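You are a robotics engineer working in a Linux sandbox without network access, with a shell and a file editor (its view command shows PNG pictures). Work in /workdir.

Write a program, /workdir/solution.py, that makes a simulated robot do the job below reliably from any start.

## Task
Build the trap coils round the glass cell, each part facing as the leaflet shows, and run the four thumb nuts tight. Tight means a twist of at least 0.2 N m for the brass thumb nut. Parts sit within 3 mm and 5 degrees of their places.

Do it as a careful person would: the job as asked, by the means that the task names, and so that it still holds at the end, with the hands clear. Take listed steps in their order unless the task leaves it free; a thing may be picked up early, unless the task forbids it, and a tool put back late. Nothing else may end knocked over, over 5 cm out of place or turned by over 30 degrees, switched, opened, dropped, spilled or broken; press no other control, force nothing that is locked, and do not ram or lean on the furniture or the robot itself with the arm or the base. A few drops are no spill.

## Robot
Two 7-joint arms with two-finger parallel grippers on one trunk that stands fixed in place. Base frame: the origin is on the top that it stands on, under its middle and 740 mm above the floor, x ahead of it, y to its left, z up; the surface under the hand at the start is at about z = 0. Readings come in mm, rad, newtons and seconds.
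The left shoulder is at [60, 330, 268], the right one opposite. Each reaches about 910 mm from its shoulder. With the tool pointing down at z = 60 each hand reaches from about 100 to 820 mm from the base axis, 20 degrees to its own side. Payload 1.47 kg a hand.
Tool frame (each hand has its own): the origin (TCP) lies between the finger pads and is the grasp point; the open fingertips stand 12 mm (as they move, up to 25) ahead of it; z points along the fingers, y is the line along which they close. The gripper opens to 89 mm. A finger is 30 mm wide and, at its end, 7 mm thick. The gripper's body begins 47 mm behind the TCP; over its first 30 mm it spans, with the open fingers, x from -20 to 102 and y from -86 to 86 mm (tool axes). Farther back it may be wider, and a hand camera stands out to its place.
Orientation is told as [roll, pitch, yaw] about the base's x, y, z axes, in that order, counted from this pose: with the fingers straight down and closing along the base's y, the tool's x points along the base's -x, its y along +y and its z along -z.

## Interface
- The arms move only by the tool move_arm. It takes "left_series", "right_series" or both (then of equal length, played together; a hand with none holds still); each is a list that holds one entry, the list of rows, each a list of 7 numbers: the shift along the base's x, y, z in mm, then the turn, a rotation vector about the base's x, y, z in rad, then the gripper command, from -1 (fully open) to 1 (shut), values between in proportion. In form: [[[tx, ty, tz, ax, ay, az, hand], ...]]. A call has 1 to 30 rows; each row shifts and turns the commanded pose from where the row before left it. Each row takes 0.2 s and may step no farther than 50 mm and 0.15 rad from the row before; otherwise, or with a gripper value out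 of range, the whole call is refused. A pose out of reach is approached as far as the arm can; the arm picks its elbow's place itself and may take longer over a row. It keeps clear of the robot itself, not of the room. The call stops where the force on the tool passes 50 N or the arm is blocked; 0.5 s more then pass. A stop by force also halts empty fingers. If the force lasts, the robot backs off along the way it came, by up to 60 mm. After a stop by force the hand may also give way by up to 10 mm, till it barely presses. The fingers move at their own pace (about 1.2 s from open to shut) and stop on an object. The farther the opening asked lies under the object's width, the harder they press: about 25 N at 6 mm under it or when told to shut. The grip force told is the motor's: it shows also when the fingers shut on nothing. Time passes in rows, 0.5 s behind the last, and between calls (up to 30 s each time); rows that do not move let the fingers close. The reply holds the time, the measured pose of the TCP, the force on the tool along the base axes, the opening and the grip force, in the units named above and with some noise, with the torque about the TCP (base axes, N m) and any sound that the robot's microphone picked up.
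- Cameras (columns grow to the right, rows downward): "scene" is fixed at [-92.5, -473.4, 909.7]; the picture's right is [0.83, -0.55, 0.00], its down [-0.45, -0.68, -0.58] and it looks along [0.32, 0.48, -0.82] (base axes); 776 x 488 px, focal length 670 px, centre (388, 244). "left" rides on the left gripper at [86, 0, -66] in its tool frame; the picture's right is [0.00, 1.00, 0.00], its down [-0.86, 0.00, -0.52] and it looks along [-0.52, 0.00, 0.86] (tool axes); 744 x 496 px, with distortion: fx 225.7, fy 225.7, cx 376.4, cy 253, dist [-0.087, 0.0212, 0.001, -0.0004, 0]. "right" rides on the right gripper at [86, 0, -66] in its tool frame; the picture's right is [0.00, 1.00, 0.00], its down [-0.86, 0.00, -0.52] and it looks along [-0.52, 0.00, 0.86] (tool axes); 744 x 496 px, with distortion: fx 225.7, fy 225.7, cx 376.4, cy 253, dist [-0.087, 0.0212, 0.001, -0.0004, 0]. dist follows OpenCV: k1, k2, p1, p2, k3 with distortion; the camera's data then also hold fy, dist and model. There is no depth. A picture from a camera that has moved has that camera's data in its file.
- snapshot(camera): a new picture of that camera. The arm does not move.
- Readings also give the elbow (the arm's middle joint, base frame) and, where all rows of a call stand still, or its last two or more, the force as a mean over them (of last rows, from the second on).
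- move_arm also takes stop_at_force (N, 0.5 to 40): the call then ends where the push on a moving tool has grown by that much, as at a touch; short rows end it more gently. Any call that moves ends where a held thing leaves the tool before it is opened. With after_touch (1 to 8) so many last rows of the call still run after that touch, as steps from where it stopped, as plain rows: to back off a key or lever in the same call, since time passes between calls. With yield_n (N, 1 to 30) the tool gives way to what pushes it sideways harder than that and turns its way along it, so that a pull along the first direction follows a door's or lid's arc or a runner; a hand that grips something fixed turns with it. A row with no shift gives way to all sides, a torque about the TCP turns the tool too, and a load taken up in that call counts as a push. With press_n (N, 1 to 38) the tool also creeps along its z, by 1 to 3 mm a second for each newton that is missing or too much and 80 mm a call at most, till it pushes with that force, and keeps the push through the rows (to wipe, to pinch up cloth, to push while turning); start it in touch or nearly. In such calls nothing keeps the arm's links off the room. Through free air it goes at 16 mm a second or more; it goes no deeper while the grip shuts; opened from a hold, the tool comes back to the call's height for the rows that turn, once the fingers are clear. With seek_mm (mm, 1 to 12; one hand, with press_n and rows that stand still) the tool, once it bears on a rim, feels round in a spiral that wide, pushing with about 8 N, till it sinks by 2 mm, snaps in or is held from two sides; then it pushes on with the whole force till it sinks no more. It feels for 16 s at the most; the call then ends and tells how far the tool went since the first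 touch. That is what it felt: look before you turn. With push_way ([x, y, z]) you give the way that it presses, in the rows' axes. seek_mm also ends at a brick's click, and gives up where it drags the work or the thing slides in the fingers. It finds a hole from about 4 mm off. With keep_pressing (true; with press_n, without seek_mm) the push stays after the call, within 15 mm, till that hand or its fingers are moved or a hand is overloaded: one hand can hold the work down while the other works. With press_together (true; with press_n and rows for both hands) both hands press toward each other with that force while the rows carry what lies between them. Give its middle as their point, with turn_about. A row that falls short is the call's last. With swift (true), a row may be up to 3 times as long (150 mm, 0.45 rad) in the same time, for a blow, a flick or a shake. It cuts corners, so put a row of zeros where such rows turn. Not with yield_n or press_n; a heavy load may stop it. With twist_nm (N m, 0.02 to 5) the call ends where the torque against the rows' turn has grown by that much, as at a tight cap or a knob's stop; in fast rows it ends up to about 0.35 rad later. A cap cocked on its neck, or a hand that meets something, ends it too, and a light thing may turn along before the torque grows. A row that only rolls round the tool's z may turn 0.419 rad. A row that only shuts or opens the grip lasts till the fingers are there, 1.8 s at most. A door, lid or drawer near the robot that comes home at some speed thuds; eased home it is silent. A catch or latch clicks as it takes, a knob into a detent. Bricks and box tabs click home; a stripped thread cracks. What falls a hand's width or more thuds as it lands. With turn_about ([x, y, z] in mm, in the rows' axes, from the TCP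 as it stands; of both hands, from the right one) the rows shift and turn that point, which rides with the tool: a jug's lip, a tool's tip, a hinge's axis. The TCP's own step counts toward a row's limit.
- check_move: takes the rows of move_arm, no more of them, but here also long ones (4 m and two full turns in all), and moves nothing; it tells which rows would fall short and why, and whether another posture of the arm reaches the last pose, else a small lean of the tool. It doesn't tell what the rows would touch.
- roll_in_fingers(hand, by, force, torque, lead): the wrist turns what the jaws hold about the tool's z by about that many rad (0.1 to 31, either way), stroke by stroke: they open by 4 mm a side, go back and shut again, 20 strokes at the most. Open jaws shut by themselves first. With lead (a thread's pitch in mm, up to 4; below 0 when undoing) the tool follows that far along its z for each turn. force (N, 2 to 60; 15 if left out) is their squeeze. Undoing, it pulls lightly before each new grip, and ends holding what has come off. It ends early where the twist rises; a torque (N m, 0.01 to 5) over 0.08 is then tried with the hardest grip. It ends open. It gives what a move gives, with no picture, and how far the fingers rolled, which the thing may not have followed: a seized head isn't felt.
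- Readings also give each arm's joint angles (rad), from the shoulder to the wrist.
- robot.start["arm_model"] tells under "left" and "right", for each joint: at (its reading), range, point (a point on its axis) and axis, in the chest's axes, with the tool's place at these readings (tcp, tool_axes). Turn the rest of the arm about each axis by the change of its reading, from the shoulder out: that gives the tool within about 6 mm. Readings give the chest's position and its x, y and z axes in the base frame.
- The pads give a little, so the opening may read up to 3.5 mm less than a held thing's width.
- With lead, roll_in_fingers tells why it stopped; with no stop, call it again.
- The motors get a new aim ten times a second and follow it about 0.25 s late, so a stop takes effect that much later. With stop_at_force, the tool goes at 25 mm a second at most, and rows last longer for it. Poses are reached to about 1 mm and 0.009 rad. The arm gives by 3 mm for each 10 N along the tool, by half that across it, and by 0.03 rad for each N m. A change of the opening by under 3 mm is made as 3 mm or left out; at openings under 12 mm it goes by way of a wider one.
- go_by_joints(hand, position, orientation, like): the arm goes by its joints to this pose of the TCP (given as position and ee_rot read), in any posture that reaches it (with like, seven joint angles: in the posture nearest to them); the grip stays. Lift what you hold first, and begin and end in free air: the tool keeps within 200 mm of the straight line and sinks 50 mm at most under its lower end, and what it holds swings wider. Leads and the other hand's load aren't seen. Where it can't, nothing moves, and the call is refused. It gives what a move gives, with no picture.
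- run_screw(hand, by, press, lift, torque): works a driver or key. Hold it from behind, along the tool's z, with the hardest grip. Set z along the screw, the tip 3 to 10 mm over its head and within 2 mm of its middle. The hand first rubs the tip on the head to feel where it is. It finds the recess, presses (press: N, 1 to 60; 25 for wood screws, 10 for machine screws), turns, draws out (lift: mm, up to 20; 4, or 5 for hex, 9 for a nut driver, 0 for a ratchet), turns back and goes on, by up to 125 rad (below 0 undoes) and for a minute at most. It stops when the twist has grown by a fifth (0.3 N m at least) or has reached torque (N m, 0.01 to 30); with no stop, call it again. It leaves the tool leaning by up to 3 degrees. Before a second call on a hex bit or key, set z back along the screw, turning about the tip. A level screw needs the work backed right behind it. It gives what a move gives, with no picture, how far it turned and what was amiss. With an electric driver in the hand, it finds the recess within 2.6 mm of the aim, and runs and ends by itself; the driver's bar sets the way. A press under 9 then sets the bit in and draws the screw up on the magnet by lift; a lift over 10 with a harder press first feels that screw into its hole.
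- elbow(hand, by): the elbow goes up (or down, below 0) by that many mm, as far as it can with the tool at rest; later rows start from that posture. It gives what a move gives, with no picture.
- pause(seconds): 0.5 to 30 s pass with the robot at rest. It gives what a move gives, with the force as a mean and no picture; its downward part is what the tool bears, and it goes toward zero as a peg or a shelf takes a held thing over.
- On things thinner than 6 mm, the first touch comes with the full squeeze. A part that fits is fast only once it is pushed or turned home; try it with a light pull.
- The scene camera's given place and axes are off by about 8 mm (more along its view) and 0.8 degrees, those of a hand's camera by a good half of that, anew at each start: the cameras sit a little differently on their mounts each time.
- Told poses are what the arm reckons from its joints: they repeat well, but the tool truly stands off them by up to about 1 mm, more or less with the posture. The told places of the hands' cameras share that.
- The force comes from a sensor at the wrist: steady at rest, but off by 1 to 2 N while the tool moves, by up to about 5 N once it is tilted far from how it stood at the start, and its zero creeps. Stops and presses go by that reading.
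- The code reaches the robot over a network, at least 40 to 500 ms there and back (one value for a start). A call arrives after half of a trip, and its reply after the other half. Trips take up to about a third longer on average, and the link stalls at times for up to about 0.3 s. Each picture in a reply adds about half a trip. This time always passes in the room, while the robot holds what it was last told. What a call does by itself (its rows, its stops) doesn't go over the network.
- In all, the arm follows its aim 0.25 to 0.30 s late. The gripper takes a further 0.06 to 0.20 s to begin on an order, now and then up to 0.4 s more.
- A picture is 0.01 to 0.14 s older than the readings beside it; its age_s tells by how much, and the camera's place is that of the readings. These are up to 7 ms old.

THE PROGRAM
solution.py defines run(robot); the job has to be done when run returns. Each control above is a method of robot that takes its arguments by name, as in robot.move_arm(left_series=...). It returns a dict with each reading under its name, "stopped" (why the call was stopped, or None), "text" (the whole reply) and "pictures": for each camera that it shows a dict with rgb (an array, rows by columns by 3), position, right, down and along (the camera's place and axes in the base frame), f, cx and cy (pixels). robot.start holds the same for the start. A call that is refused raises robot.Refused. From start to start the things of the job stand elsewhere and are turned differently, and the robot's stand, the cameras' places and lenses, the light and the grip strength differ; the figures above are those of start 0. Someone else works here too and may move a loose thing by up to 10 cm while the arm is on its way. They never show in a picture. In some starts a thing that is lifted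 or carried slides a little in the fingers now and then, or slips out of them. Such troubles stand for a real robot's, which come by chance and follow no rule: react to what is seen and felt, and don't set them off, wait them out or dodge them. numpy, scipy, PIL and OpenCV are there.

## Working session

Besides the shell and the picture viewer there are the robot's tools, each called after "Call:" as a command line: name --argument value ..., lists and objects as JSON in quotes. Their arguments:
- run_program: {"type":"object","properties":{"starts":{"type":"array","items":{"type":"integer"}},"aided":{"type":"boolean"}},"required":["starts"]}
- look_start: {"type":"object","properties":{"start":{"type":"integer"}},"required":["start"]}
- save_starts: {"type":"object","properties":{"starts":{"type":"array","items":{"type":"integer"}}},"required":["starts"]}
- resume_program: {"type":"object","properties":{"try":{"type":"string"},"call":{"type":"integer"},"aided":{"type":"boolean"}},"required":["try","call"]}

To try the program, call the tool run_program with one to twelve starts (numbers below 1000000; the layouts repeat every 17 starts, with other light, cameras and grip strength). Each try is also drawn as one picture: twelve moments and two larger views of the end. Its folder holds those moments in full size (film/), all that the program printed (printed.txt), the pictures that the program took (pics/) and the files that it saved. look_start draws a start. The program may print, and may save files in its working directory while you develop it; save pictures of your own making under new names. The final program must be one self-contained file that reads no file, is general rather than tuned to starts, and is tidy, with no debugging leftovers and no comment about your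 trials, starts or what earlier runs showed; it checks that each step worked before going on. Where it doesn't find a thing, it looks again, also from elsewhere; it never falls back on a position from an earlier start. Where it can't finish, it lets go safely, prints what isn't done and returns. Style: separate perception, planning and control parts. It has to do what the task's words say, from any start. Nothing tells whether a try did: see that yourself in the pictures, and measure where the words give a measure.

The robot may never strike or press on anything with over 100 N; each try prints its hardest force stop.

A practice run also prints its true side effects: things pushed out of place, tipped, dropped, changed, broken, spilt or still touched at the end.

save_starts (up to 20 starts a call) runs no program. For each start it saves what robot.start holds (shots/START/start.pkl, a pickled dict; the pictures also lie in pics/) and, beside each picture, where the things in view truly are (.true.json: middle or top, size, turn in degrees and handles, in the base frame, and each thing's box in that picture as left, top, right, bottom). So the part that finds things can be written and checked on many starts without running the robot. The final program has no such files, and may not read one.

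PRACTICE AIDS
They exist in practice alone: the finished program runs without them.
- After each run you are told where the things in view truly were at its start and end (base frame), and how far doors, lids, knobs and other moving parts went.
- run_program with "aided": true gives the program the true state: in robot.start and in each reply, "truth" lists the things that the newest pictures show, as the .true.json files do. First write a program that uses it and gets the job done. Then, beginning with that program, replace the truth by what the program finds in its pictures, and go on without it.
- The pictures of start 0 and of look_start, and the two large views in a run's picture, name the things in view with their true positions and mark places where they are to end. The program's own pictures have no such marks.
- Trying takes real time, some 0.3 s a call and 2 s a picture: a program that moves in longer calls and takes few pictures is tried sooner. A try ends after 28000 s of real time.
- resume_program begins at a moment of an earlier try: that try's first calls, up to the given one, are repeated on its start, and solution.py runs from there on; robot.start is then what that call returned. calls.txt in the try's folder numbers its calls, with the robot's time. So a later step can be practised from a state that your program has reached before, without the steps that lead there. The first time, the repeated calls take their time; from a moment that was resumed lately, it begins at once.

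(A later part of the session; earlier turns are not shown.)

```bash
cd /workdir; cat dev/p4.py dev/p5.py
```

```text
# =============================================================================================
# Planning
# =============================================================================================

# The leaflet's steps: each part's seat in the stand's frame, and the height of its underside
# where it first meets the rods or the cradle.
Step = namedtuple("Step", "kind seat entry")
STEPS = ([Step(PLATE, Pose((0, 0, BASE_TOP)), ROD_TOP), Step(RED_COIL, Pose((0, 0, 29)), ROD_TOP),
          Step(CELL, Pose((0, 74.4, 48.2)), 54.0)]
         + [Step(SPACER, Pose((x, y, 33.5)), ROD_TOP) for x, y in RODS]
         + [Step(BLUE_COIL, Pose((0, 0, 78)), ROD_TOP - 14.2), Step(PLATE, Pose((0, 0, 97)), ROD_TOP)]
         + [Step(NUT, Pose((x, y, NUT_RESTING)), ROD_TOP) for x, y in RODS])
TRAVEL_HEIGHT = 135.0
QUARTER = TURN / 4

# The opening that the fingers read on a part, and the one with which they come and go.
Jaws = namedtuple("Jaws", "width opening")
JAWS = {PLATE: Jaws(30.5, 41.0), RED_COIL: Jaws(30.7, 41.0), BLUE_COIL: Jaws(30.7, 41.0),
        CELL: Jaws(30.0, 42.0), SPACER: Jaws(15.2, 27.0), NUT: Jaws(25.2, 37.0)}
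KNOB_JAWS = Jaws(21.0, 32.0)

# The tilts about its y axis at which a part stays on the table, each with the most times
# that it then has to be laid down anew before it stands upright.
RESTS = {CELL: {0.0: 0, QUARTER: 1, -QUARTER: 1}, SPACER: {0.0: 0, QUARTER: 1, -QUARTER: 1},
         NUT: {0.0: 0, NUT_ON_RIM: 1, -NUT_ON_RIM: 1, QUARTER: 2, -QUARTER: 2, math.pi: 3},
         **{kind: {0.0: 0} for kind in RINGS}}

# A way to hold a part: the tool's pose in the part's frame, and how awkward that is.
Hold = namedtuple("Hold", "tool jaws cost")
# A way to move a part: the tool's poses for taking it and for letting it go, and the part's
# pose on the table, or None if it goes to its seat.
Move = namedtuple("Move", "arm thing hold pick put rest")


def pads_on(jaws, spot, heading, lean, aside=0.0, depth=0.0):
    """The tool's pose with that spot between the pads, so far aside and behind the fingertips."""
    turn = about_z(heading) @ spin([0, lean, 0]) @ DOWNWARD
    return Pose(spot - turn @ [aside, 0, fingertip(jaws.width) - depth], turn)


def ring_holds(kind):
    """Holds on a ring's wall, between the ears, with one finger in the bore."""
    sides = (QUARTER, -QUARTER, 0.0 if kind is PLATE else math.pi)
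    tips = {0.0: 1.6, 0.17: 4.2, 0.35: 3.5} if kind is PLATE else {0.0: 2.5, 0.17: 11.0}
    leans = sorted({way * lean for way in (1, -1) for lean in tips})
    return [Hold(pads_on(JAWS[kind], about_z(side + aside) @ [27, 0, tips[abs(lean)]],
                         side + aside + way, lean),
                 JAWS[kind], 12 * abs(lean) + 40 * aside ** 2)
            for side, aside, way, lean
            in product(sides, (0.0, 0.15, -0.15, 0.27, -0.27), (QUARTER, -QUARTER), leans)]


def cross_holds(kind, jaws, spot, headings, steepest, asides, depths, cost=0.0):
    """Holds across a part at that spot, but for those that bite too little or meet the part."""
    boxes = finger_boxes(jaws.opening) + PALM_BOXES + CAMERA_BOXES
    leans, found = np.radians(range(-steepest, steepest + 1, 15)), []
    for heading, lean, aside, depth in product(headings, leans, asides, depths):
        tool = pads_on(jaws, np.array(spot), heading, lean, aside, depth)
        points, bite = tool.local(kind.points), depth + 4.6 * abs(math.cos(lean))
        if bite > 3 and not any((np.abs(points - box.pose.t) < box.half + 1).all(axis=1).any()
                                for box in boxes):
            found.append(Hold(tool, jaws, cost + 3 * min(abs(lean), 0.8) + 0.1 * abs(aside)
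                              + 0.2 * (depths[0] - depth) + 0.7 * max(4 - depth, 0)))
    return found


@lru_cache(maxsize=None)
def holds(kind):
    if kind in RINGS:
        return ring_holds(kind)
    asides = (0, 4, -4, 7.5, -7.5, 11.5, -11.5)
    if kind is CELL:
        block = cross_holds(CELL, JAWS[CELL], (0, 0, 19), (QUARTER, -QUARTER), 60, (0,), (9, 7, 5))
        return block + cross_holds(CELL, KNOB_JAWS, CELL.shapes[0].pose.t, np.arange(12) * TURN / 12,
                                   90, asides, (5, 2.3), cost=4.0)
    height, steepest = (45, 90) if kind is SPACER else (10.3, 180)
    return cross_holds(kind, JAWS[kind], (0, 0, height), (0,), steepest, asides, (7, 5.5, 4, 2.5, 0.8))


def faces(kind, pose):
    """The poses of a part that can't be told from this one."""
    if kind not in ROUND:
        return [pose]
    if math.sin(pose.tilt) > 0.05:
        pose = Pose(pose.t, about_z(math.atan2(pose.axis[1], pose.axis[0])) @ spin([0, pose.tilt, 0]))
    ends = [pose]
    if kind is SPACER and pose.tilt > 1:
        ends.append(pose @ Pose().turned([0, math.pi, 0], kind.middle))
    return [end @ Pose(R=about_z(k * TURN / 24)) for end in ends for k in range(24)]


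@lru_cache(maxsize=None)
def hand_points(opening, closed):
    """Points on the hand, in the tool frame, as it closes from the one opening to the other."""
    fine = finger_boxes(opening) + finger_boxes(closed)[::4]
    coarse = PALM_BOXES + CAMERA_BOXES + [WRIST_TUBE]
    return np.vstack([shape.pose.apply(shape.surface(step))
                      for shapes, step in ((fine, 5.0), (coarse, 9.0)) for shape in shapes])


def closing(jaws):
    return hand_points(jaws.opening, jaws.width)


class Relief:
    """How high the things stand over each spot of the table, and within margins round it."""

    GRAIN = 2.0
    CORNER = np.array([-400.0, -1000.0])
    CELLS = (700, 1000)
    MARGINS = (2, 4, 8, 16)
    WALL, NEIGHBOURS = 1000.0, 260.0

    def __init__(self, scene, without=None, spared=None):
        """What stands right under the spared point is left out: the rod that a part goes on."""
        heights = np.zeros(self.CELLS, np.float32)
        points = np.vstack([thing.points for thing in scene.besides(without)])
        if spared is not None:
            points = points[np.hypot(*(points - spared).T[:2]) > 3.5]
        np.maximum.at(heights, self._cells(points), points[:, 2])
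        x, y = [self.CORNER[axis] + self.GRAIN * np.arange(self.CELLS[axis]) for axis in (0, 1)]
        beyond = np.maximum(scene.table.right - y, y - scene.table.left)
        heights[:, beyond > 120] = self.NEIGHBOURS
        heights[x > scene.table.far - 8] = self.WALL
        self.layers = []
        for margin in self.MARGINS:
            steps = np.arange(-margin, margin + 1, self.GRAIN)
            disc = np.hypot(*np.meshgrid(steps, steps)) < margin + 1
            self.layers.append(cv2.dilate(heights, disc.astype(np.uint8)))
        bare = (heights == 0) & (beyond < -70)
        self.room = cv2.distanceTransform(bare.astype(np.uint8), cv2.DIST_L2, 5)

    def _cells(self, points):
        cells = np.rint((points[:, :2] - self.CORNER) / self.GRAIN).astype(int)
        return tuple(np.clip(cells[:, axis], 0, self.CELLS[axis] - 1) for axis in (0, 1))

    def clearance(self, points, above=1.0):
        """The widest margin that these points keep from all that reaches up to them, or 0."""
        cells, kept = self._cells(points), 0
        for margin, layer in zip(self.MARGINS, self.layers):
            if (points[:, 2] < layer[cells] + above).any():
                break
            kept = margin
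        return kept

    def room_at(self, spots):
        """How far the table is bare round each spot."""
        return self.room[self._cells(spots)] * self.GRAIN


class Arm:
    """Where an arm reaches and how it swings.

    Its polar coordinates are the wrist's radius and bearing from the shoulder, the height of
    the TCP, the tool's roll and pitch, and its twist: the yaw counted from that bearing. The
    last joint ends its travel at twists of 0 and one turn.
    """

    WRIST = 247.0
    CRANK = 76.0
    JOINT = Tube(0, 0, 48, -45, 45).surface(12.0)

    def __init__(self, side):
        self.side = side
        self.shoulder = np.array([60.0, 330.0 * side, 268.0])
        self.failures = []

    def polar(self, tool, twist=math.pi):
        x, y, _ = tool.t - self.WRIST * tool.axis - self.shoulder
        roll, pitch, yaw = Rotation.from_matrix(tool.R @ DOWNWARD).as_euler("xyz")
        bearing = math.atan2(y, x)
        return np.array([math.hypot(x, y), bearing, tool.t[2], roll, pitch,
                         twist + wrap(yaw - bearing - twist)])

    def tool_at(self, polar):
        radius, bearing, height, roll, pitch, twist = polar
        turn = Rotation.from_euler("xyz", [roll, pitch, bearing + twist]).as_matrix() @ DOWNWARD
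        x, y, _ = self.shoulder + about_z(bearing)[:, 0] * radius + self.WRIST * turn[:, 2]
        return Pose((x, y, height), turn)

    def joint(self, tool):
        """Where the forearm ends."""
        wrist = tool.t - self.WRIST * tool.axis
        inward = self.shoulder - wrist
        return wrist + self.CRANK * unit(inward - inward @ tool.axis * tool.axis)

    def stretch(self, tool):
        return np.linalg.norm(self.joint(tool) - self.shoulder)

    def clearance(self, tool, points, relief, above=1.0):
        return relief.clearance(np.vstack([tool.apply(points), self.joint(tool) + self.JOINT]), above)

    def cost(self, tool, points, relief):
        """How awkward it is to come straight down to this pose; infinite where it can't be done."""
        lean, roll = math.pi - tool.tilt, abs(tool.R[2, 1])
        if lean > 1.1 or roll > 0.6:
            return math.inf
        stretch = self.stretch(tool)
        apart = min(flat_distance(tool.t - back * tool.axis, self.shoulder * [1, -1, 1]) + spare
                    for back, spare in ((self.WRIST, 0), (120, 30)))
        if not 104 < stretch < 640 or apart < 140:
            return math.inf
        twist = abs(self.polar(tool)[5] - math.pi)
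        clearance = self.clearance(tool, points, relief) if twist < math.pi - 0.2 else 0
        return ({0: math.inf, 2: 4.0, 4: 1.5, 8: 0.3, 16: 0.0}[clearance] + 1.5 * lean + 10 * roll
                + 0.05 * twist ** 2 + 3 * ramp(twist, 2.6, 2.95)
                + ramp(stretch, 140, 104) + ramp(stretch, 500, 640) + 6 * ramp(apart, 225, 160)
                + self.misgivings(tool))

    def misgivings(self, tool):
        """The cost of being like the poses that have failed before."""
        return sum(0.4 + 8 * ramp(np.linalg.norm(spin_of(tool.R @ failed.R.T)), 0.45, 0.1)
                   for failed in self.failures if np.linalg.norm(tool.t - failed.t) < 35)

    def route(self, start, twist, goal, points, relief):
        """Poses from start to goal that swing round the shoulder clear of all things, or None."""
        first, last = self.polar(start, twist), self.polar(goal)
        change = np.abs(last - first)
        length = math.hypot(change[0], change[1] * max(first[0], last[0]), change[2])
        shares = np.linspace(0, 1, 2 + int(max(length / 40, (change[1] + change[3:].sum()) / 0.14)))
        hump = np.sqrt(np.maximum(np.sin(math.pi * shares), 0))[:, None]
        enough = min(self.clearance(pose, points, relief, 8) for pose in (start, goal))
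        detours = sorted(product((0, 50, 100, 160, -60), (0, 50, 110, 180)),
                         key=lambda detour: abs(detour[0]) + detour[1])
        for wanted, (inward, rise) in product((16, 8, 4), detours):
            polars = first + shares[:, None] * (last - first) + hump * [-inward, 0, rise, 0, 0, 0]
            poses = [self.tool_at(polar) for polar in polars[1:]]
            if all(100 < self.stretch(pose) < 645
                   and self.clearance(pose, points, relief, 8) >= min(wanted, enough)
                   for pose in poses[:-1]):
                return poses
        return None


def raised(tool, points, height=TRAVEL_HEIGHT, way=UP):
    """The pose above this one, along way, at which none of the points is under that height."""
    return tool.shifted(max(height - (tool.apply(points) @ way).min(), 0) * way)


def way_in(thing, pick):
    """The line along which the fingers come: a ring's axis, or the steepest one along the pads."""
    return thing.pose.axis if thing.kind in RINGS else unit(UP - pick.R[2, 1] * pick.R[:, 1])


def hovering(thing, pick, points):
    """The pose on that line at which the hand is just clear of the part."""
    way = way_in(thing, pick)
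    return raised(pick, points, (thing.points @ way).max() + 3, way)


def thinned(route, most):
    """At most so many poses of a route, with its last one."""
    return route[::-math.ceil(len(route) / most)][::-1]


def aligned(tool, load, pose):
    """The tool's pose, near this one, that brings its load to that pose, or a like-looking one."""
    part = tool @ load.pose
    if load.kind in ROUND:
        turn = unit(np.cross(part.axis, pose.axis)) * (pose.inverse() @ part).tilt
    else:
        turn = spin_of(pose.R @ part.R.T)
    return tool.turned(turn, part.t).shifted(pose.t - part.t)


def upright_tool(x, y, z, yaw):
    return Pose((x, y, z), about_z(yaw) @ DOWNWARD)


def on_nut(x, y, z, yaw):
    """The upright tool on a nut whose underside is at that point."""
    return upright_tool(x, y, z + 5 + fingertip(JAWS[NUT].width), yaw)


def mountable(kind, hold):
    """Whether a part that is held so can go straight to its seat."""
    axial = hold.tool.tilt > math.pi - 0.07 and flat_distance(hold.tool.t, (0, 0)) < 2
    return hold.jaws == JAWS[kind] and (kind is not NUT or axial)


class Planner:
    """Chooses how to take a part and where to put it.

    A part goes to its seat if it can. If not, it is laid on a bare spot, as nearly upright as
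    may be, to be taken anew.
    """

    RELAY_COST, REST_COST = 4.0, 16.0

    def __init__(self, arms, scene, kind):
        self.arms, self.scene, self.kind = arms, scene, kind

    @staticmethod
    def ranked(arm, hold, poses, relief):
        """The tool's poses on a part in one of these poses, with their costs, best first."""
        tools = [pose @ hold.tool for pose in poses]
        costs = [arm.cost(tool, closing(hold.jaws), relief) for tool in tools]
        return [(costs[k], tools[k]) for k in np.argsort(costs) if costs[k] < math.inf]

    def bare_spots(self, near, relief):
        """Spots on the bare table, not far from this point, on which to lay the part."""
        x, y = np.meshgrid(np.arange(150, 480, 15.0), np.arange(-450, 451, 15.0))
        spots = np.stack([x, y, 0 * x], -1).reshape(-1, 3)
        room = relief.room_at(spots) - np.hypot(*self.kind.points.T[:2]).max()
        spans = np.array([np.hypot(*(spots - arm.shoulder).T[:2]) for arm in self.arms])
        cost = (np.hypot(*(spots - near).T[:2]) / 300 + 4 * ramp(room, 70, 10)
                + 2 * ramp(spans.min(axis=0), 270, 190))
        cost[(room < 10) | (spans.min(axis=0) < 190)] = math.inf
        chosen = []
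        while len(chosen) < 6 and cost.min() < math.inf:
            chosen.append(spots[cost.argmin()])
            cost[np.linalg.norm(spots - chosen[-1], axis=1) < 70] = math.inf
        return chosen

    def relays(self, arm, hold, tilt, spots, relief, most_drop):
        """Ways to leave the part so tilted on one of the spots: cost, tool's pose and part's pose.

        Where the fingers reach the table first, the part drops the rest of the way.
        """
        rest = resting(self.kind, np.zeros(3), tilt, 0, 0).pose
        drop = max(1.1 - (rest @ hold.tool).apply(closing(hold.jaws))[:, 2].min(), 0)
        found = []
        for rank, spot in enumerate(spots if drop <= most_drop else []):
            poses = [Pose(spot + drop * UP, about_z(k * TURN / 12)) @ rest for k in range(12)]
            found += [(cost + 0.3 * rank + drop, put, (put @ hold.tool.inverse()).shifted(-drop * UP))
                      for cost, put in self.ranked(arm, hold, poses, relief)]
        return found

    def best_relay(self, arm, hold, near):
        """The tool's pose and the part's for getting rid of a part that is held so, or None."""
        relief = Relief(self.scene)
        spots = self.bare_spots(near, relief)
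        ways = [(cost + self.REST_COST * more, put, rest) for tilt, more in RESTS[self.kind].items()
                for cost, put, rest in self.relays(arm, hold, tilt, spots, relief, 25.0)]
        return min(ways, key=itemgetter(0))[1:] if ways else None

    def moves(self, thing, seat, seat_relief):
        """The moves of one part, as lazy series of what each costs at least, ending in the move."""
        relief = Relief(self.scene, without=thing)
        spots, poses = self.bare_spots(thing.middle, relief), faces(self.kind, thing.pose)

        @lru_cache(maxsize=None)
        def best_pick(arm, hold):
            points = closing(hold.jaws)
            return next(((cost, pick) for cost, pick in self.ranked(arm, hold, poses, relief)
                         if arm.clearance(hovering(thing, pick, points), points, relief)), None)

        def weigh(arm, hold, tilt, cost):
            yield cost, None
            if best_pick(arm, hold) is None:
                return
            pick_cost, pick = best_pick(arm, hold)
            yield cost + pick_cost, None
            if tilt is None:
                puts = [(*put, None) for put in self.ranked(arm, hold, faces(self.kind, seat), seat_relief)]
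            else:
                puts = self.relays(arm, hold, tilt, spots, relief, 4.0)
            if puts:
                put_cost, put, rest = min(puts, key=itemgetter(0))
                yield cost + pick_cost + put_cost, Move(arm, thing, hold, pick, put, rest)

        for arm, hold in product(self.arms, holds(self.kind)):
            if thing.pose.tilt < 0.1 and mountable(self.kind, hold):
                yield weigh(arm, hold, None, hold.cost)
            for tilt, more in RESTS[self.kind].items():
                yield weigh(arm, hold, tilt, hold.cost + self.RELAY_COST + self.REST_COST * more)

    def best_move(self, things, seat):
        """The best way to take one of these parts toward the seat, or None."""
        seat_relief = Relief(self.scene, spared=seat.t)
        series = [costs for thing in things for costs in self.moves(thing, seat, seat_relief)]
        return next((move for _, move in heapq.merge(*series, key=itemgetter(0)) if move), None)

    def best_reach(self, nut):
        """The arm and the upright pose with which to work on a nut that is on its rod."""
        relief, hold = Relief(self.scene, nut, nut.pose.t), Hold(on_nut(0, 0, 0, 0), JAWS[NUT], 0)
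        ways = [(cost + 0.5 * (arm.polar(pose)[5] - math.pi) ** 2, arm, pose) for arm in self.arms
                for cost, pose in self.ranked(arm, hold, faces(NUT, nut.pose), relief)]
        return min(ways, key=itemgetter(0))[1:] if ways else None

# =============================================================================================
# Control: one hand
# =============================================================================================

class Setback(Exception):
    """A step went wrong in a way that another attempt may mend."""


def after(pose, row):
    return Pose(pose.t + row[:3], spin(row[3:6]) @ pose.R)


def rows_between(start, poses, opening, step, turn_step):
    """The rows that lead from start through these poses, in the steps that the robot counts in."""
    rows, command = [], float(np.clip(1 - 2 * opening / FULL_OPENING, -1, 1))
    for pose in poses:
        shift, turn = pose.t - start.t, spin_of(pose.R @ start.R.T)
        parts = max(1, math.ceil(max(np.linalg.norm(shift) / step, np.linalg.norm(turn) / turn_step)))
        shares = np.linspace(0, 1, parts + 1)[:, None]
        totals = np.hstack([np.round(shares * shift, 1), np.round(shares * turn, 3)])
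        rows += [[*change, command] for change in np.diff(totals, axis=0).round(3).tolist()]
        start = after(start, totals[-1])
    return rows


class Hand:
    """One arm with its gripper and camera. Its load is a Thing placed in the tool frame."""

    def __init__(self, robot, name):
        self.robot, self.name = robot, name
        self.arm, self.camera = Arm(1 if name == "left" else -1), Camera()
        self.offset, self.eye = np.zeros(3), None
        self.load, self.jaws = None, None
        self._read(robot.start)
        self.aim, self.asked = self.tool, self.opening

    def _read(self, reply):
        def value(key):
            return reply[f"{self.name}_{key}"]

        turn = Rotation.from_euler("xyz", value("ee_rot")).as_matrix() @ DOWNWARD
        self.tool = Pose(value("position") + self.offset, turn)
        self.opening, self.force = value("gripper_width"), np.array(value("ft_force"))
        self.twist = math.pi + self.arm.side * value("joint angles")[6]
        self.fell_short = any("out of reach" in key for key in reply)
        self.stopped = reply.get("stopped") or ("out of reach" if self.fell_short else "")

    def correct_readings(self, by):
        self.offset = self.offset + by
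        self.tool, self.aim = self.tool.shifted(by), self.aim.shifted(by)

    @property
    def holding(self):
        return self.load is not None and self.opening > self.jaws.width - 7

    @property
    def hold(self):
        return Hold(self.load.pose.inverse(), self.jaws, 0.0)

    @property
    def carried(self):
        return Thing(self.load.kind, self.tool @ self.load.pose)

    def points(self, opening=None):
        """Points on the hand and its load, in the tool frame, as it goes to that opening."""
        now = round(self.opening)
        points = hand_points(max(now, opening or 0), min(now, opening or now))
        return points if self.load is None else np.vstack([points, self.load.points])

    def follow(self, poses, step=48.0, **options):
        """Moves through the poses. Tells whether it got to the end without a stop."""
        rows = rows_between(self.aim, poses, self.asked, step, 0.148)
        for first in range(0, len(rows), 30):
            batch = rows[first:first + 30]
            self._read(self.robot.move_arm(**{f"{self.name}_series": [batch]}, **options))
            self.aim = reduce(after, batch, self.aim)
            astray = (np.linalg.norm(self.aim.t - self.tool.t) > 5
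                      or np.linalg.norm(spin_of(self.aim.R @ self.tool.R.T)) > 0.05)
            if self.stopped or astray:
                self.aim = self.tool
                return False
        return True

    def shift(self, by, **options):
        return self.follow([self.aim.shifted(by)], **options)

    def lower(self, height, step=5.0, force=5.0, way=UP):
        """Goes straight to that height of the TCP along way. Tells whether it touched nothing."""
        line = self.aim
        free = self.shift((height - line.t @ way) * way, step=step, stop_at_force=force)
        on_line = line.shifted((self.tool.t - line.t) @ way * way)
        if self.stopped and np.linalg.norm(on_line.t - self.tool.t) < 2:
            self.aim = on_line
        return free

    def bear_down(self, lowest):
        """Goes down till a light push gets it no farther, and gives the TCP's height under that push."""
        while not self.lower(lowest, step=1.5, force=4.0):
            touched = self.tool.t[2]
            self.shift(-2 * UP)
            height = self.tool.t[2]
            if height > touched - 1.5 or height < lowest:
                self.shift((height - self.aim.t[2]) * UP)
                return height
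        return self.tool.t[2]

    def grip(self, opening):
        self.asked = opening
        self.follow([self.aim])

    def settle(self, goal, keys, within=0.3):
        """Goes to a pose so closely that the key points, in the tool frame, are within so much.

        The joints stick a little, so each correction is made along with a dip from above.
        """
        self.follow([goal], step=5.0, stop_at_force=6.0)
        for _ in range(6):
            misses = goal.apply(keys) - self.tool.apply(keys)
            if self.stopped or np.hypot(*misses.T[:2]).max() < within:
                break
            turn = 0.7 * spin_of(goal.R @ self.tool.R.T)
            aim = self.aim.turned(turn, self.tool.apply(keys).mean(axis=0))
            aim = aim.shifted(0.7 * misses.mean(axis=0) * [1, 1, 0])
            self.follow([aim.shifted(4 * UP), aim])
        return not self.stopped

    def look(self):
        self.follow([self.aim])
        picture = self.robot.snapshot(camera=self.name)["pictures"][self.name]
        view = View(picture, self.camera, self.tool, self.opening)
        self.eye = self.tool.local(view.pose.t)
        return view

    def reach(self, poses, opening):
        """Asks the robot how many of the poses it can go through, as far as one question allows."""
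        rows = np.array(rows_between(self.aim, poses, opening, math.inf, math.inf))[:30]
        lengths, turns = [np.cumsum(np.linalg.norm(part, axis=1)) for part in np.hsplit(rows[:, :6], 2)]
        rows = rows[(lengths < 3900) & (turns < 1.95 * TURN)]
        answer = self.robot.check_move(**{f"{self.name}_series": [rows.tolist()]})
        short = [re.search(r"\d+", text) for key, text in answer.items() if "fall short" in key]
        return int(short[0].group()) - 1 if short else len(poses)

    def roll(self, by, force, torque, lead):
        """Turns what is between the jaws, stroke by stroke. Tells how far, and whether it is tight."""
        reply = self.robot.roll_in_fingers(hand=self.name, by=by, force=force, torque=torque, lead=lead)
        self._read(reply)
        self.aim, self.asked, self.load = self.tool, self.opening, None
        return reply.get("fingers rolled", 0.0), "torque asked for" in self.stopped
```

```bash
cd /workdir; cat dev/p3.py
```

```text
# =============================================================================================
# Perception: finding things
# =============================================================================================

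Region = namedtuple("Region", "near far right left")
WITHIN_SIGHT = Region(-170.0, 900.0, -950.0, 950.0)
TABLE_DEPTH = 800.0


class FloorPlan:
    """The views laid over each other on level planes; what lies in a plane shows sharply."""

    def __init__(self, views, region, grain=2.0):
        self.views, self.grain = views, grain
        self.x, self.y = np.meshgrid(np.arange(region.near, region.far, grain),
                                     np.arange(region.right, region.left, grain), indexing="ij")
        spots = np.stack([self.x, self.y, np.full_like(self.x, 20.0)], -1).reshape(-1, 3)
        self.unblocked = [~hidden_by([Thing(ROBOT_BODY, Pose())], view.pose.t, spots)
                          .reshape(self.x.shape) for view in views]
        self.planes = {}

    def _plane(self, height):
        if height not in self.planes:
            points = np.stack([self.x, self.y, np.full_like(self.x, height)], -1)
            layers, total = [], np.zeros(self.x.shape, np.float32)
            for view, unblocked in zip(self.views, self.unblocked):
                pixels = view.project(points)
                ways = points - view.pose.t
                far = np.linalg.norm(ways, axis=-1)
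                weight = ramp(-ways[..., 2] / far, 0.45, 0.8) * (350 / far) ** 2
                weight *= view.shows(pixels) & unblocked
                shown = weight > 0
                tones = [tone.astype(np.float16) for tone in view.tones(view.sample(pixels)[shown])]
                layers.append((shown, weight[shown].astype(np.float16), tones))
                total += weight
            self.planes[height] = layers, total
        return self.planes[height]

    def layer(self, colour, height):
        """How much each spot of the plane at this height looks like that surface."""
        layers, total = self._plane(height)
        likeness = np.zeros(self.x.shape, np.float32)
        for shown, weight, tones in layers:
            likeness[shown] += weight * LIKENESS[colour](*[t.astype(np.float32) for t in tones])
        return likeness / (total + 0.05)

    def _offsets(self, extent):
        cells = math.ceil(extent / self.grain)
        return np.meshgrid(*[self.grain * np.arange(-cells, cells + 1)] * 2, indexing="ij")

    @staticmethod
    def _filtered(layer, kernel):
        return cv2.filter2D(layer, -1, kernel.astype(np.float32), borderType=cv2.BORDER_REPLICATE)

    def band(self, layer, inner, outer):
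        """The mean of the layer between these two distances from each spot."""
        distance = np.hypot(*self._offsets(outer))
        inside = (distance >= inner) & (distance <= outer)
        return self._filtered(layer, inside / inside.sum())

    def bar(self, layer, half, yaws, rim=0.0):
        """How well a rectangle round each spot covers the layer at its best yaw, and that yaw.

        With a rim, what the layer shows in a band that wide round the rectangle counts against it.
        """
        x, y = self._offsets(math.hypot(half[0] + 2 * rim, half[1] + 2 * rim))
        best, best_yaw = np.full_like(layer, -np.inf), np.zeros_like(layer)
        for yaw in yaws:
            c, s = math.cos(yaw), math.sin(yaw)
            out = np.maximum(np.abs(c * x + s * y) - half[0], np.abs(c * y - s * x) - half[1])
            inside, outside = out < 0, (out > rim) & (out < 2 * rim)
            score = self._filtered(layer, inside / inside.sum() - outside / max(outside.sum(), 1))
            best_yaw[score > best] = yaw
            best = np.maximum(best, score)
        return best, best_yaw

    def value(self, layer, points):
        points = np.asarray(points)
        i = np.round((points[..., 0] - self.x[0, 0]) / self.grain).astype(int)
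        j = np.round((points[..., 1] - self.y[0, 0]) / self.grain).astype(int)
        return layer[np.clip(i, 0, layer.shape[0] - 1), np.clip(j, 0, layer.shape[1] - 1)]

    def peaks(self, score, least, apart, count):
        """The best spots of a score, as (x, y, 0)."""
        found = []
        while len(found) < count and score.max() > least:
            index = np.unravel_index(score.argmax(), score.shape)
            found.append(np.array([self.x[index], self.y[index], 0.0]))
            score = np.where(np.hypot(self.x - found[-1][0], self.y - found[-1][1]) < apart, 0, score)
        return found


def find_table(views):
    """The table's top, by where its grey ends ahead and to both sides."""
    plan = FloorPlan(views, WITHIN_SIGHT, 4.0)
    grey, xs, ys = plan.layer("table", 0), plan.x[:, 0], plan.y[0]

    def end(places, profile):
        drops = (profile[:-4] - profile[4:]) * (np.abs(places[2:-2]) > 380)
        return places[2:-2][drops.argmax()]

    far = end(xs[xs > 0], grey[xs > 0][:, np.abs(ys) < 450].mean(axis=1))
    across = grey[(xs > 100) & (xs < far)].mean(axis=0)
    return Region(far - TABLE_DEPTH, far, end(ys[ys < 0][::-1], across[ys < 0][::-1]),
                  end(ys[ys > 0], across[ys > 0]))


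def best_fit(guesses, views, others, spread, reaches=(4, 2.5, 1.5, 1), keep=2):
    """Fits the likeliest of the guesses and returns the best one with its match."""
    views = nearest_views(guesses[0].middle, views, 5)
    if not views:
        return guesses[0], 0.0
    if len(guesses) > keep:
        for guess in guesses:
            fit(guess, views, others, spread, reaches[:2])
        guesses = sorted(guesses, key=lambda guess: -match(guess, views, others)[0])[:keep]
    for guess in guesses:
        fit(guess, views, others, spread, reaches)
    return max(((guess, match(guess, views, others)[0]) for guess in guesses), key=lambda g: g[1])


def ring_guesses(plan, kind):
    """Rings by their colour and bore; the ears give the turn, to within a quarter."""
    layer = plan.layer(kind.shapes[0].colour, 8 if kind is PLATE else 18)
    score = plan.band(layer, 22, 40) - 0.5 * plan.band(layer, 0, 10) - plan.band(layer, 68, 76)
    guesses = []
    for spot in plan.peaks(score, 0.4, 80, 4):
        around = (plan.x - spot[0]) + 1j * (plan.y - spot[1])
        ears = (np.abs(around) > 49) & (np.abs(around) < 66)
        phase = np.angle(np.sum(layer[ears] * np.exp(4j * np.angle(around[ears]))))
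        guesses.append(Thing(kind, Pose(spot, about_z((phase - math.pi) / 4))))
    return guesses


def rough_rings(views, table):
    plan = FloorPlan(views, table)
    return [ring for kind in RINGS for ring in ring_guesses(plan, kind)]


def faced(thing, turns, views, others):
    """The thing, in that one of so many like-looking turns at which its cues are seen."""
    cue = thing.kind.shapes[-1].colour
    views = nearest_views(thing.middle, views, 5)

    def shown(guess):
        traces = [trace(guess, view, others, 1, cues=True) for view in views]
        contrasts = [value for edges in traces for value in edges.contrast[edges.colours == cue]]
        return sum(contrasts) / (len(contrasts) + 10)

    return max((Thing(thing.kind, thing.pose @ Pose(R=about_z(k * TURN / turns)))
                for k in range(turns)), key=shown)


def find_rings(plan, kind, others):
    found = [best_fit([guess], plan.views, others, ON_LEVEL) for guess in ring_guesses(plan, kind)]
    return [(faced(ring, 4, plan.views, others), quality) for ring, quality in found]


def find_stands(plan, others):
    """The stand by its black cradle and the four rods beside it."""
    black = plan.layer("black", 48)
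    cradles = plan.band(black, 0, 16) - plan.band(black, 38, 50)
    columns = np.minimum(plan.layer("rod", 75), plan.layer("rod", 100))
    rods = cv2.dilate(plan.band(columns, 0, 3) - plan.band(columns, 7, 12), np.ones((3, 3)))
    shifts = np.stack(np.meshgrid(*[np.arange(-14, 15, 2.0)] * 2, [0.0]), -1).reshape(-1, 3)
    feet = np.array([(x, y, 0.0) for x, y in RODS])
    guesses = []
    for spot in plan.peaks(cradles, 0.1, 30, 8):
        for yaw in np.arange(0, TURN, 0.035):
            centres = spot + shifts - about_z(yaw) @ [0, 74.5, 0]
            seen = plan.value(rods, centres[:, None] + feet @ about_z(yaw).T)
            score = np.sqrt(np.maximum(seen, 0)).mean(axis=1) + plan.value(cradles, spot + shifts)
            guesses.append((score.max(), Pose(centres[score.argmax()], about_z(yaw))))
    if not guesses:
        return []
    pose = max(guesses, key=lambda guess: guess[0])[1]
    return [best_fit([Thing(STAND, pose)], plan.views, others, ON_LEVEL, (2.5, 1.5, 1, 1))]


def find_cells(plan, others):
    """The cell by its green knob; the tint of the glass tells which way it points."""
    green, glass = plan.layer("green", 48), plan.layer("glass", 18)
    body = np.array([(x, y, 0.0) for x in (-6, 0, 6) for y in range(-96, -36, 4)])
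    found = []
    for spot in plan.peaks(plan.band(green, 0, 8) - plan.band(green, 17, 24), 0.25, 30, 3):
        turns = [about_z(yaw) for yaw in np.arange(0, TURN, 0.04)]
        turn = max(turns, key=lambda R: plan.value(glass, spot + body @ R.T).mean())
        guess = Thing(CELL, Pose(spot - turn @ CELL.shapes[0].pose.t * [1, 1, 0], turn))
        found.append(best_fit([guess], plan.views, others, ON_LEVEL))
    return found


def find_boards(plan, others):
    score, yaws = plan.bar(plan.layer("white", 8), (52, 105), np.arange(30) * math.pi / 30, 6)
    found = []
    for spot in plan.peaks(score, 0.25, 100, 3):
        if not covered(spot, others):
            guess = Thing(BOARD, Pose(spot, about_z(plan.value(yaws, spot))))
            board, quality = best_fit([guess], plan.views, others, ON_LEVEL, (6, 4, 2.5, 1.5, 1))
            found.append((faced(board, 2, plan.views, others), quality))
    return found


def find_leaflets(plan, others):
    """The leaflet by its foot: a long straight step from the table up to brighter paper."""
    paper = cv2.GaussianBlur(plan.layer("paper", 0), (0, 0), 1.0)
    step = np.clip(cv2.Sobel(paper, -1, 0, 1) / 8, -0.02, 0.03)
    score, yaws = plan.bar(step, (1.5, 210), np.arange(-0.3, 0.301, 0.0125))
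    found = []
    for spot in plan.peaks(score * (plan.x > 300), 0.006, 15, 1):
        foot = Pose(spot, about_z(plan.value(yaws, spot)))
        guesses = [Thing(LEAFLET, foot @ Pose((0, aside, 0))) for aside in (-30, -15, 0, 15, 30)]
        found.append(best_fit(guesses, plan.views, others, ON_LEVEL, (6, 4, 2.5, 1.5)))
    return found


def resting(kind, middle, tilt, heading, floor):
    """A thing with its middle over that spot, tilted toward heading and resting on floor."""
    turn = about_z(heading) @ spin([0, tilt, 0])
    origin = middle - turn @ kind.middle
    origin[2] = floor - (kind.points @ turn[2]).min()
    return Thing(kind, Pose(origin, turn))


def floors(spot, others):
    """The heights on which a thing at this spot may stand."""
    boards = [other for other in others if other.kind is BOARD]
    margins = [(np.abs(board.pose.local(spot)) - BOARD.shapes[0].half)[:2].max() for board in boards]
    if margins and abs(min(margins)) > 10:
        return [BOARD_TOP if min(margins) < 0 else 0.0]
    return [0.0, BOARD_TOP]


NUT_ON_RIM = 0.75


def lie_of(kind, spot, views, others, tilts, enough):
    """Fits a spacer or a nut at this spot: upright if that matches, else in the other tilts."""
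    upright = [resting(kind, spot, 0.0, 0.0, floor) for floor in floors(spot, others)]
    best = best_fit(upright, views, others, ON_LEVEL)
    for tilt in tilts if best[1] < enough else ():
        headings = np.arange(8) * TURN / 8 if tilt < math.pi else [0.0]
        guesses = [resting(kind, spot, tilt, heading, floor)
                   for heading in headings for floor in floors(spot, others)]
        thing, quality = best_fit(guesses, views, others, (20, 20, 0.5, 0.01, 0.01, 0.4))
        if quality - 0.05 > best[1]:
            best = thing, quality - 0.05
    return best


def find_nuts(plan, others):
    brass = plan.layer("brass", 18)
    spots = plan.peaks(plan.band(brass, 0, 11) - plan.band(brass, 20, 28), 0.2, 22, 9)
    return [lie_of(NUT, spot, plan.views, others, (NUT_ON_RIM,), 0.7)
            for spot in spots if not covered(spot, others)]


def find_spacers(plan, others):
    """Standing spacers as dark columns through three planes, lying ones as dark bars."""
    layers = [plan.layer("black", height) for height in (18, 32, 48)]
    columns = np.min([plan.band(layer, 0, 6) - plan.band(layer, 14, 22) for layer in layers], axis=0)
    found = [lie_of(SPACER, spot, plan.views, others, (), 0)
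             for spot in plan.peaks(columns, 0.12, 14, 12) if not covered(spot, others)]
    others = others + [thing for thing, quality in found if quality > GOOD_MATCH]
    score, yaws = plan.bar(plan.layer("black", 8), (28, 7), np.arange(16) * math.pi / 16, 6)
    for spot in plan.peaks(score, 0.22, 16, 10):
        if not covered(spot, others):
            guesses = [resting(SPACER, spot, TURN / 4, plan.value(yaws, spot), floor)
                       for floor in floors(spot, others)]
            found.append(best_fit(guesses, plan.views, others, (20, 20, 1, 0.03, 0.03, 0.3)))
    return found


WARM_COLOURS = ("brass", "copper", "rod", "barb")


def stray_spots(kind, views, others, region):
    """Spots in space where the views agree on a part's colour, and no known thing explains it."""
    grain, shape = 4.0, kind.shapes[0]
    grid = np.stack(np.meshgrid(np.arange(region.near, region.far, grain),
                                np.arange(region.right, region.left, grain),
                                np.arange(2, 140, grain), indexing="ij"), -1).astype(np.float32)
    alike = WARM_COLOURS if shape.colour in WARM_COLOURS else (shape.colour,)

    def sighted(view, points):
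        pixels = view.project(points)
        steep = unit(view.pose.t - points)[..., 2] > 0.4
        return view.shows(pixels) & steep, LIKENESS[shape.colour](*view.tones(view.sample(pixels)))

    votes = np.stack([sum(np.prod(sighted(view, layer), axis=0) for view in views) for layer in grid])
    points = grid[votes > 1.0]
    if not len(points):
        return []
    backing, witnesses = np.zeros(len(points)), np.zeros(len(points))
    for view in views:
        seen, likeness = np.hstack([np.vstack(sighted(view, part[None]))
                                    for part in np.array_split(points, len(points) // 30000 + 1)])
        entries, colours = first_met(others, view.pose.t, points)
        seen *= (entries > 1) & ~np.isin(colours, alike)
        backing, witnesses = backing + seen * likeness, witnesses + seen
    hull = np.zeros(votes.shape, np.float32)
    hull[votes > 1.0] = (backing / (witnesses + 0.7)) ** 2
    spread = min(shape.size, 40) / grain / 2
    hull = ndimage.gaussian_filter(hull, (spread, spread, 1.2), mode="constant")
    spots = []
    while len(spots) < 3 and hull.max() > 0.03:
        spots.append(grid[np.unravel_index(hull.argmax(), hull.shape)].astype(float))
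        hull[np.linalg.norm(grid - spots[-1], axis=-1) < 1.2 * shape.size + 8] = 0
    return spots


def stray_turns(kind):
    """Ways in which a fallen part may be turned, so close together that a fit bridges the gaps."""
    steepest, step, spins = {NUT: (math.pi, 0.55, [0.0]), SPACER: (1.6, 0.4, [0.0]),
                             CELL: (1.6, 0.8, np.arange(16) * TURN / 16)}.get(
        kind, (1.2, 0.4, np.arange(4) * TURN / 16))
    turns = []
    for tilt in spaced(0, steepest, step):
        for heading in np.linspace(0, TURN, max(1, round(TURN * math.sin(tilt) / step)), False):
            turns += [spin(tilt * about_z(heading)[:, 0]) @ about_z(angle) for angle in spins]
    return turns


def stray_at(kind, spot, views, others):
    """Fits a part in every turn at a spot, and again from where the best fit ended if need be."""
    best, colour_at = (None, -1.0), kind.shapes[0].pose.t
    for _ in range(3):
        guesses = [Thing(kind, Pose(spot - turn @ colour_at, turn)) for turn in stray_turns(kind)]
        thing, quality = best_fit(guesses, views, others, ANY_WAY, (8, 5, 3, 2, 1.5, 1, 1), keep=8)
        best = max(best, (thing, quality), key=itemgetter(1))
        moved, spot = np.linalg.norm(thing.pose.apply(colour_at) - spot), thing.pose.apply(colour_at)
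        if quality > SURE_MATCH or moved < 4:
            break
    return best


def find_strays(kind, views, others, region, wanted):
    """Parts that lie anyhow and anywhere: on the stand, on other things, or aslant."""
    found = []
    for spot in stray_spots(kind, views, others, region):
        if sum(quality > SURE_MATCH for _, quality in found) < wanted:
            thing, quality = stray_at(kind, spot, views, others)
            thing.pose = thing.pose.shifted(max(-thing.points[:, 2].min(), 0) * UP)
            found.append((faced(thing, 4, views, others) if kind in RINGS else thing, quality))
    return [(thing, quality - 0.07) for thing, quality in found]


def covered(spot, others):
    """Whether one of the things, other than the flat board, takes up this spot of the table."""
    for other in others:
        if other.kind is LEAFLET:
            ahead, aside, _ = other.pose.local(spot)
            if ahead > 0 and abs(aside) < 210:
                return True
        elif other.kind is not BOARD and np.hypot(*(other.points - spot).T[:2]).min() < 4:
            return True
    return False


SURE_MATCH, GOOD_MATCH, FAIR_MATCH, POOR_MATCH, NO_MATCH = 0.6, 0.43, 0.35, 0.25, 0.17
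FINDERS = {
    LEAFLET: find_leaflets, BOARD: find_boards, STAND: find_stands,
    PLATE: lambda plan, others: find_rings(plan, PLATE, others),
    RED_COIL: lambda plan, others: find_rings(plan, RED_COIL, others),
    BLUE_COIL: lambda plan, others: find_rings(plan, BLUE_COIL, others),
    CELL: find_cells, SPACER: find_spacers, NUT: find_nuts,
}

STOCK = {LEAFLET: 1, BOARD: 1, STAND: 1, PLATE: 2, RED_COIL: 1, BLUE_COIL: 1, CELL: 1,
         SPACER: 4, NUT: 4}


class Scene:
    """Where everything is believed to be."""

    def __init__(self):
        self.table = WITHIN_SIGHT
        self.body = Thing(ROBOT_BODY, Pose())
        self.loose = []
        self.mounted = []
        self.last_seen = []
        self.sought = []

    @property
    def things(self):
        return [self.body] + self.loose + self.mounted

    @property
    def obstacles(self):
        return self.things + [thing for thing in self.last_seen if self.missing(thing.kind)]

    @property
    def stand(self):
        return next(iter(self.of(STAND)), None)

    def of(self, kind):
        return [thing for thing in self.loose if thing.kind is kind]

    def besides(self, thing):
        return [other for other in self.obstacles if other is not thing]

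    def missing(self, kind):
        return STOCK[kind] - sum(thing.kind is kind for thing in self.things)

    def on_stand(self, thing):
        """Whether a loose part lies on the stand, or partly so."""
        base = STAND.shapes[-1]
        return (np.abs((self.stand.pose @ base.pose).local(thing.points)) < base.half)[:, :2].all(1).any()

    def move_stand(self, pose):
        change = pose @ self.stand.pose.inverse()
        for thing in [self.stand] + self.mounted:
            thing.pose = change @ thing.pose

    def lose(self, thing):
        self.loose.remove(thing)
        self.last_seen.append(thing)

    def losses(self, thing):
        """How often such a thing has been given up at this very place."""
        return sum(old.kind is thing.kind and flat_distance(old.middle, thing.middle) < 5
                   for old in self.sought)

    def round_about(self, spot, within):
        """The part of the table that lies round a spot."""
        x, y = np.clip(spot[:2], self.table[::2], self.table[1::2])
        return Region(max(x - within, self.table.near), min(x + within, self.table.far),
                      max(y - within, self.table.right), min(y + within, self.table.left))

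    def search(self, views, region):
        """Adds the missing things that these views show. One that was lost may lie anyhow."""
        plan = FloorPlan(views, region)
        for kind in [kind for kind in FINDERS if self.missing(kind)]:
            found = FINDERS[kind](plan, self.things)
            if any(lost.kind is kind for lost in self.last_seen):
                found += find_strays(kind, views, self.things, region, self.missing(kind))
            for thing, quality in sorted(found, key=lambda item: -item[1]):
                twins = [other for other in self.things if other.kind is kind
                         and np.linalg.norm(other.middle - thing.middle) < max(12, kind.size / 2)]
                doubt = 0.06 * self.losses(thing) * (kind in ROUND)
                if quality > GOOD_MATCH + doubt and self.missing(kind) and not twins:
                    self.loose.append(thing)
        self.last_seen = [thing for thing in self.last_seen if self.missing(thing.kind)]

    def refine(self, views):
        """Fits the parts anew, once the cameras are known better."""
        for thing in self.loose:
            if thing.kind in PARTS:
                thing.pose = best_fit([Thing(thing.kind, thing.pose)], views, self.besides(thing),
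                                      (2, 2, 0, 0, 0, 0.03), (1.5, 1))[0].pose

    def review(self, view, target):
        """Updates the parts round the target from a close view, and loses those that have gone."""
        for thing in [thing for thing in self.loose if thing.kind in PARTS]:
            away = flat_distance(thing.middle, target.middle)
            if away > 160:
                continue
            guess, others = Thing(thing.kind, thing.pose), self.besides(thing)
            quality, length = match(guess, [view], others)
            fit(guess, [view], others, (4, 4, 0, 0, 0, 0.1), (5, 3, 1.5, 1, 1))
            fitted = match(guess, [view], others)[0]
            if fitted > max(quality, FAIR_MATCH) and away < 90:
                thing.pose = guess.pose
            found_again = self.losses(thing) > 0
            size = thing.kind.size * view.focal[0] / np.linalg.norm(thing.middle - view.pose.t)
            if thing is target:
                least = POOR_MATCH if found_again else FAIR_MATCH if thing.kind is CELL else GOOD_MATCH
            else:
                least = NO_MATCH if length > size and not found_again else 0.0
            if max(quality, fitted) < least:
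                self.lose(thing)
```

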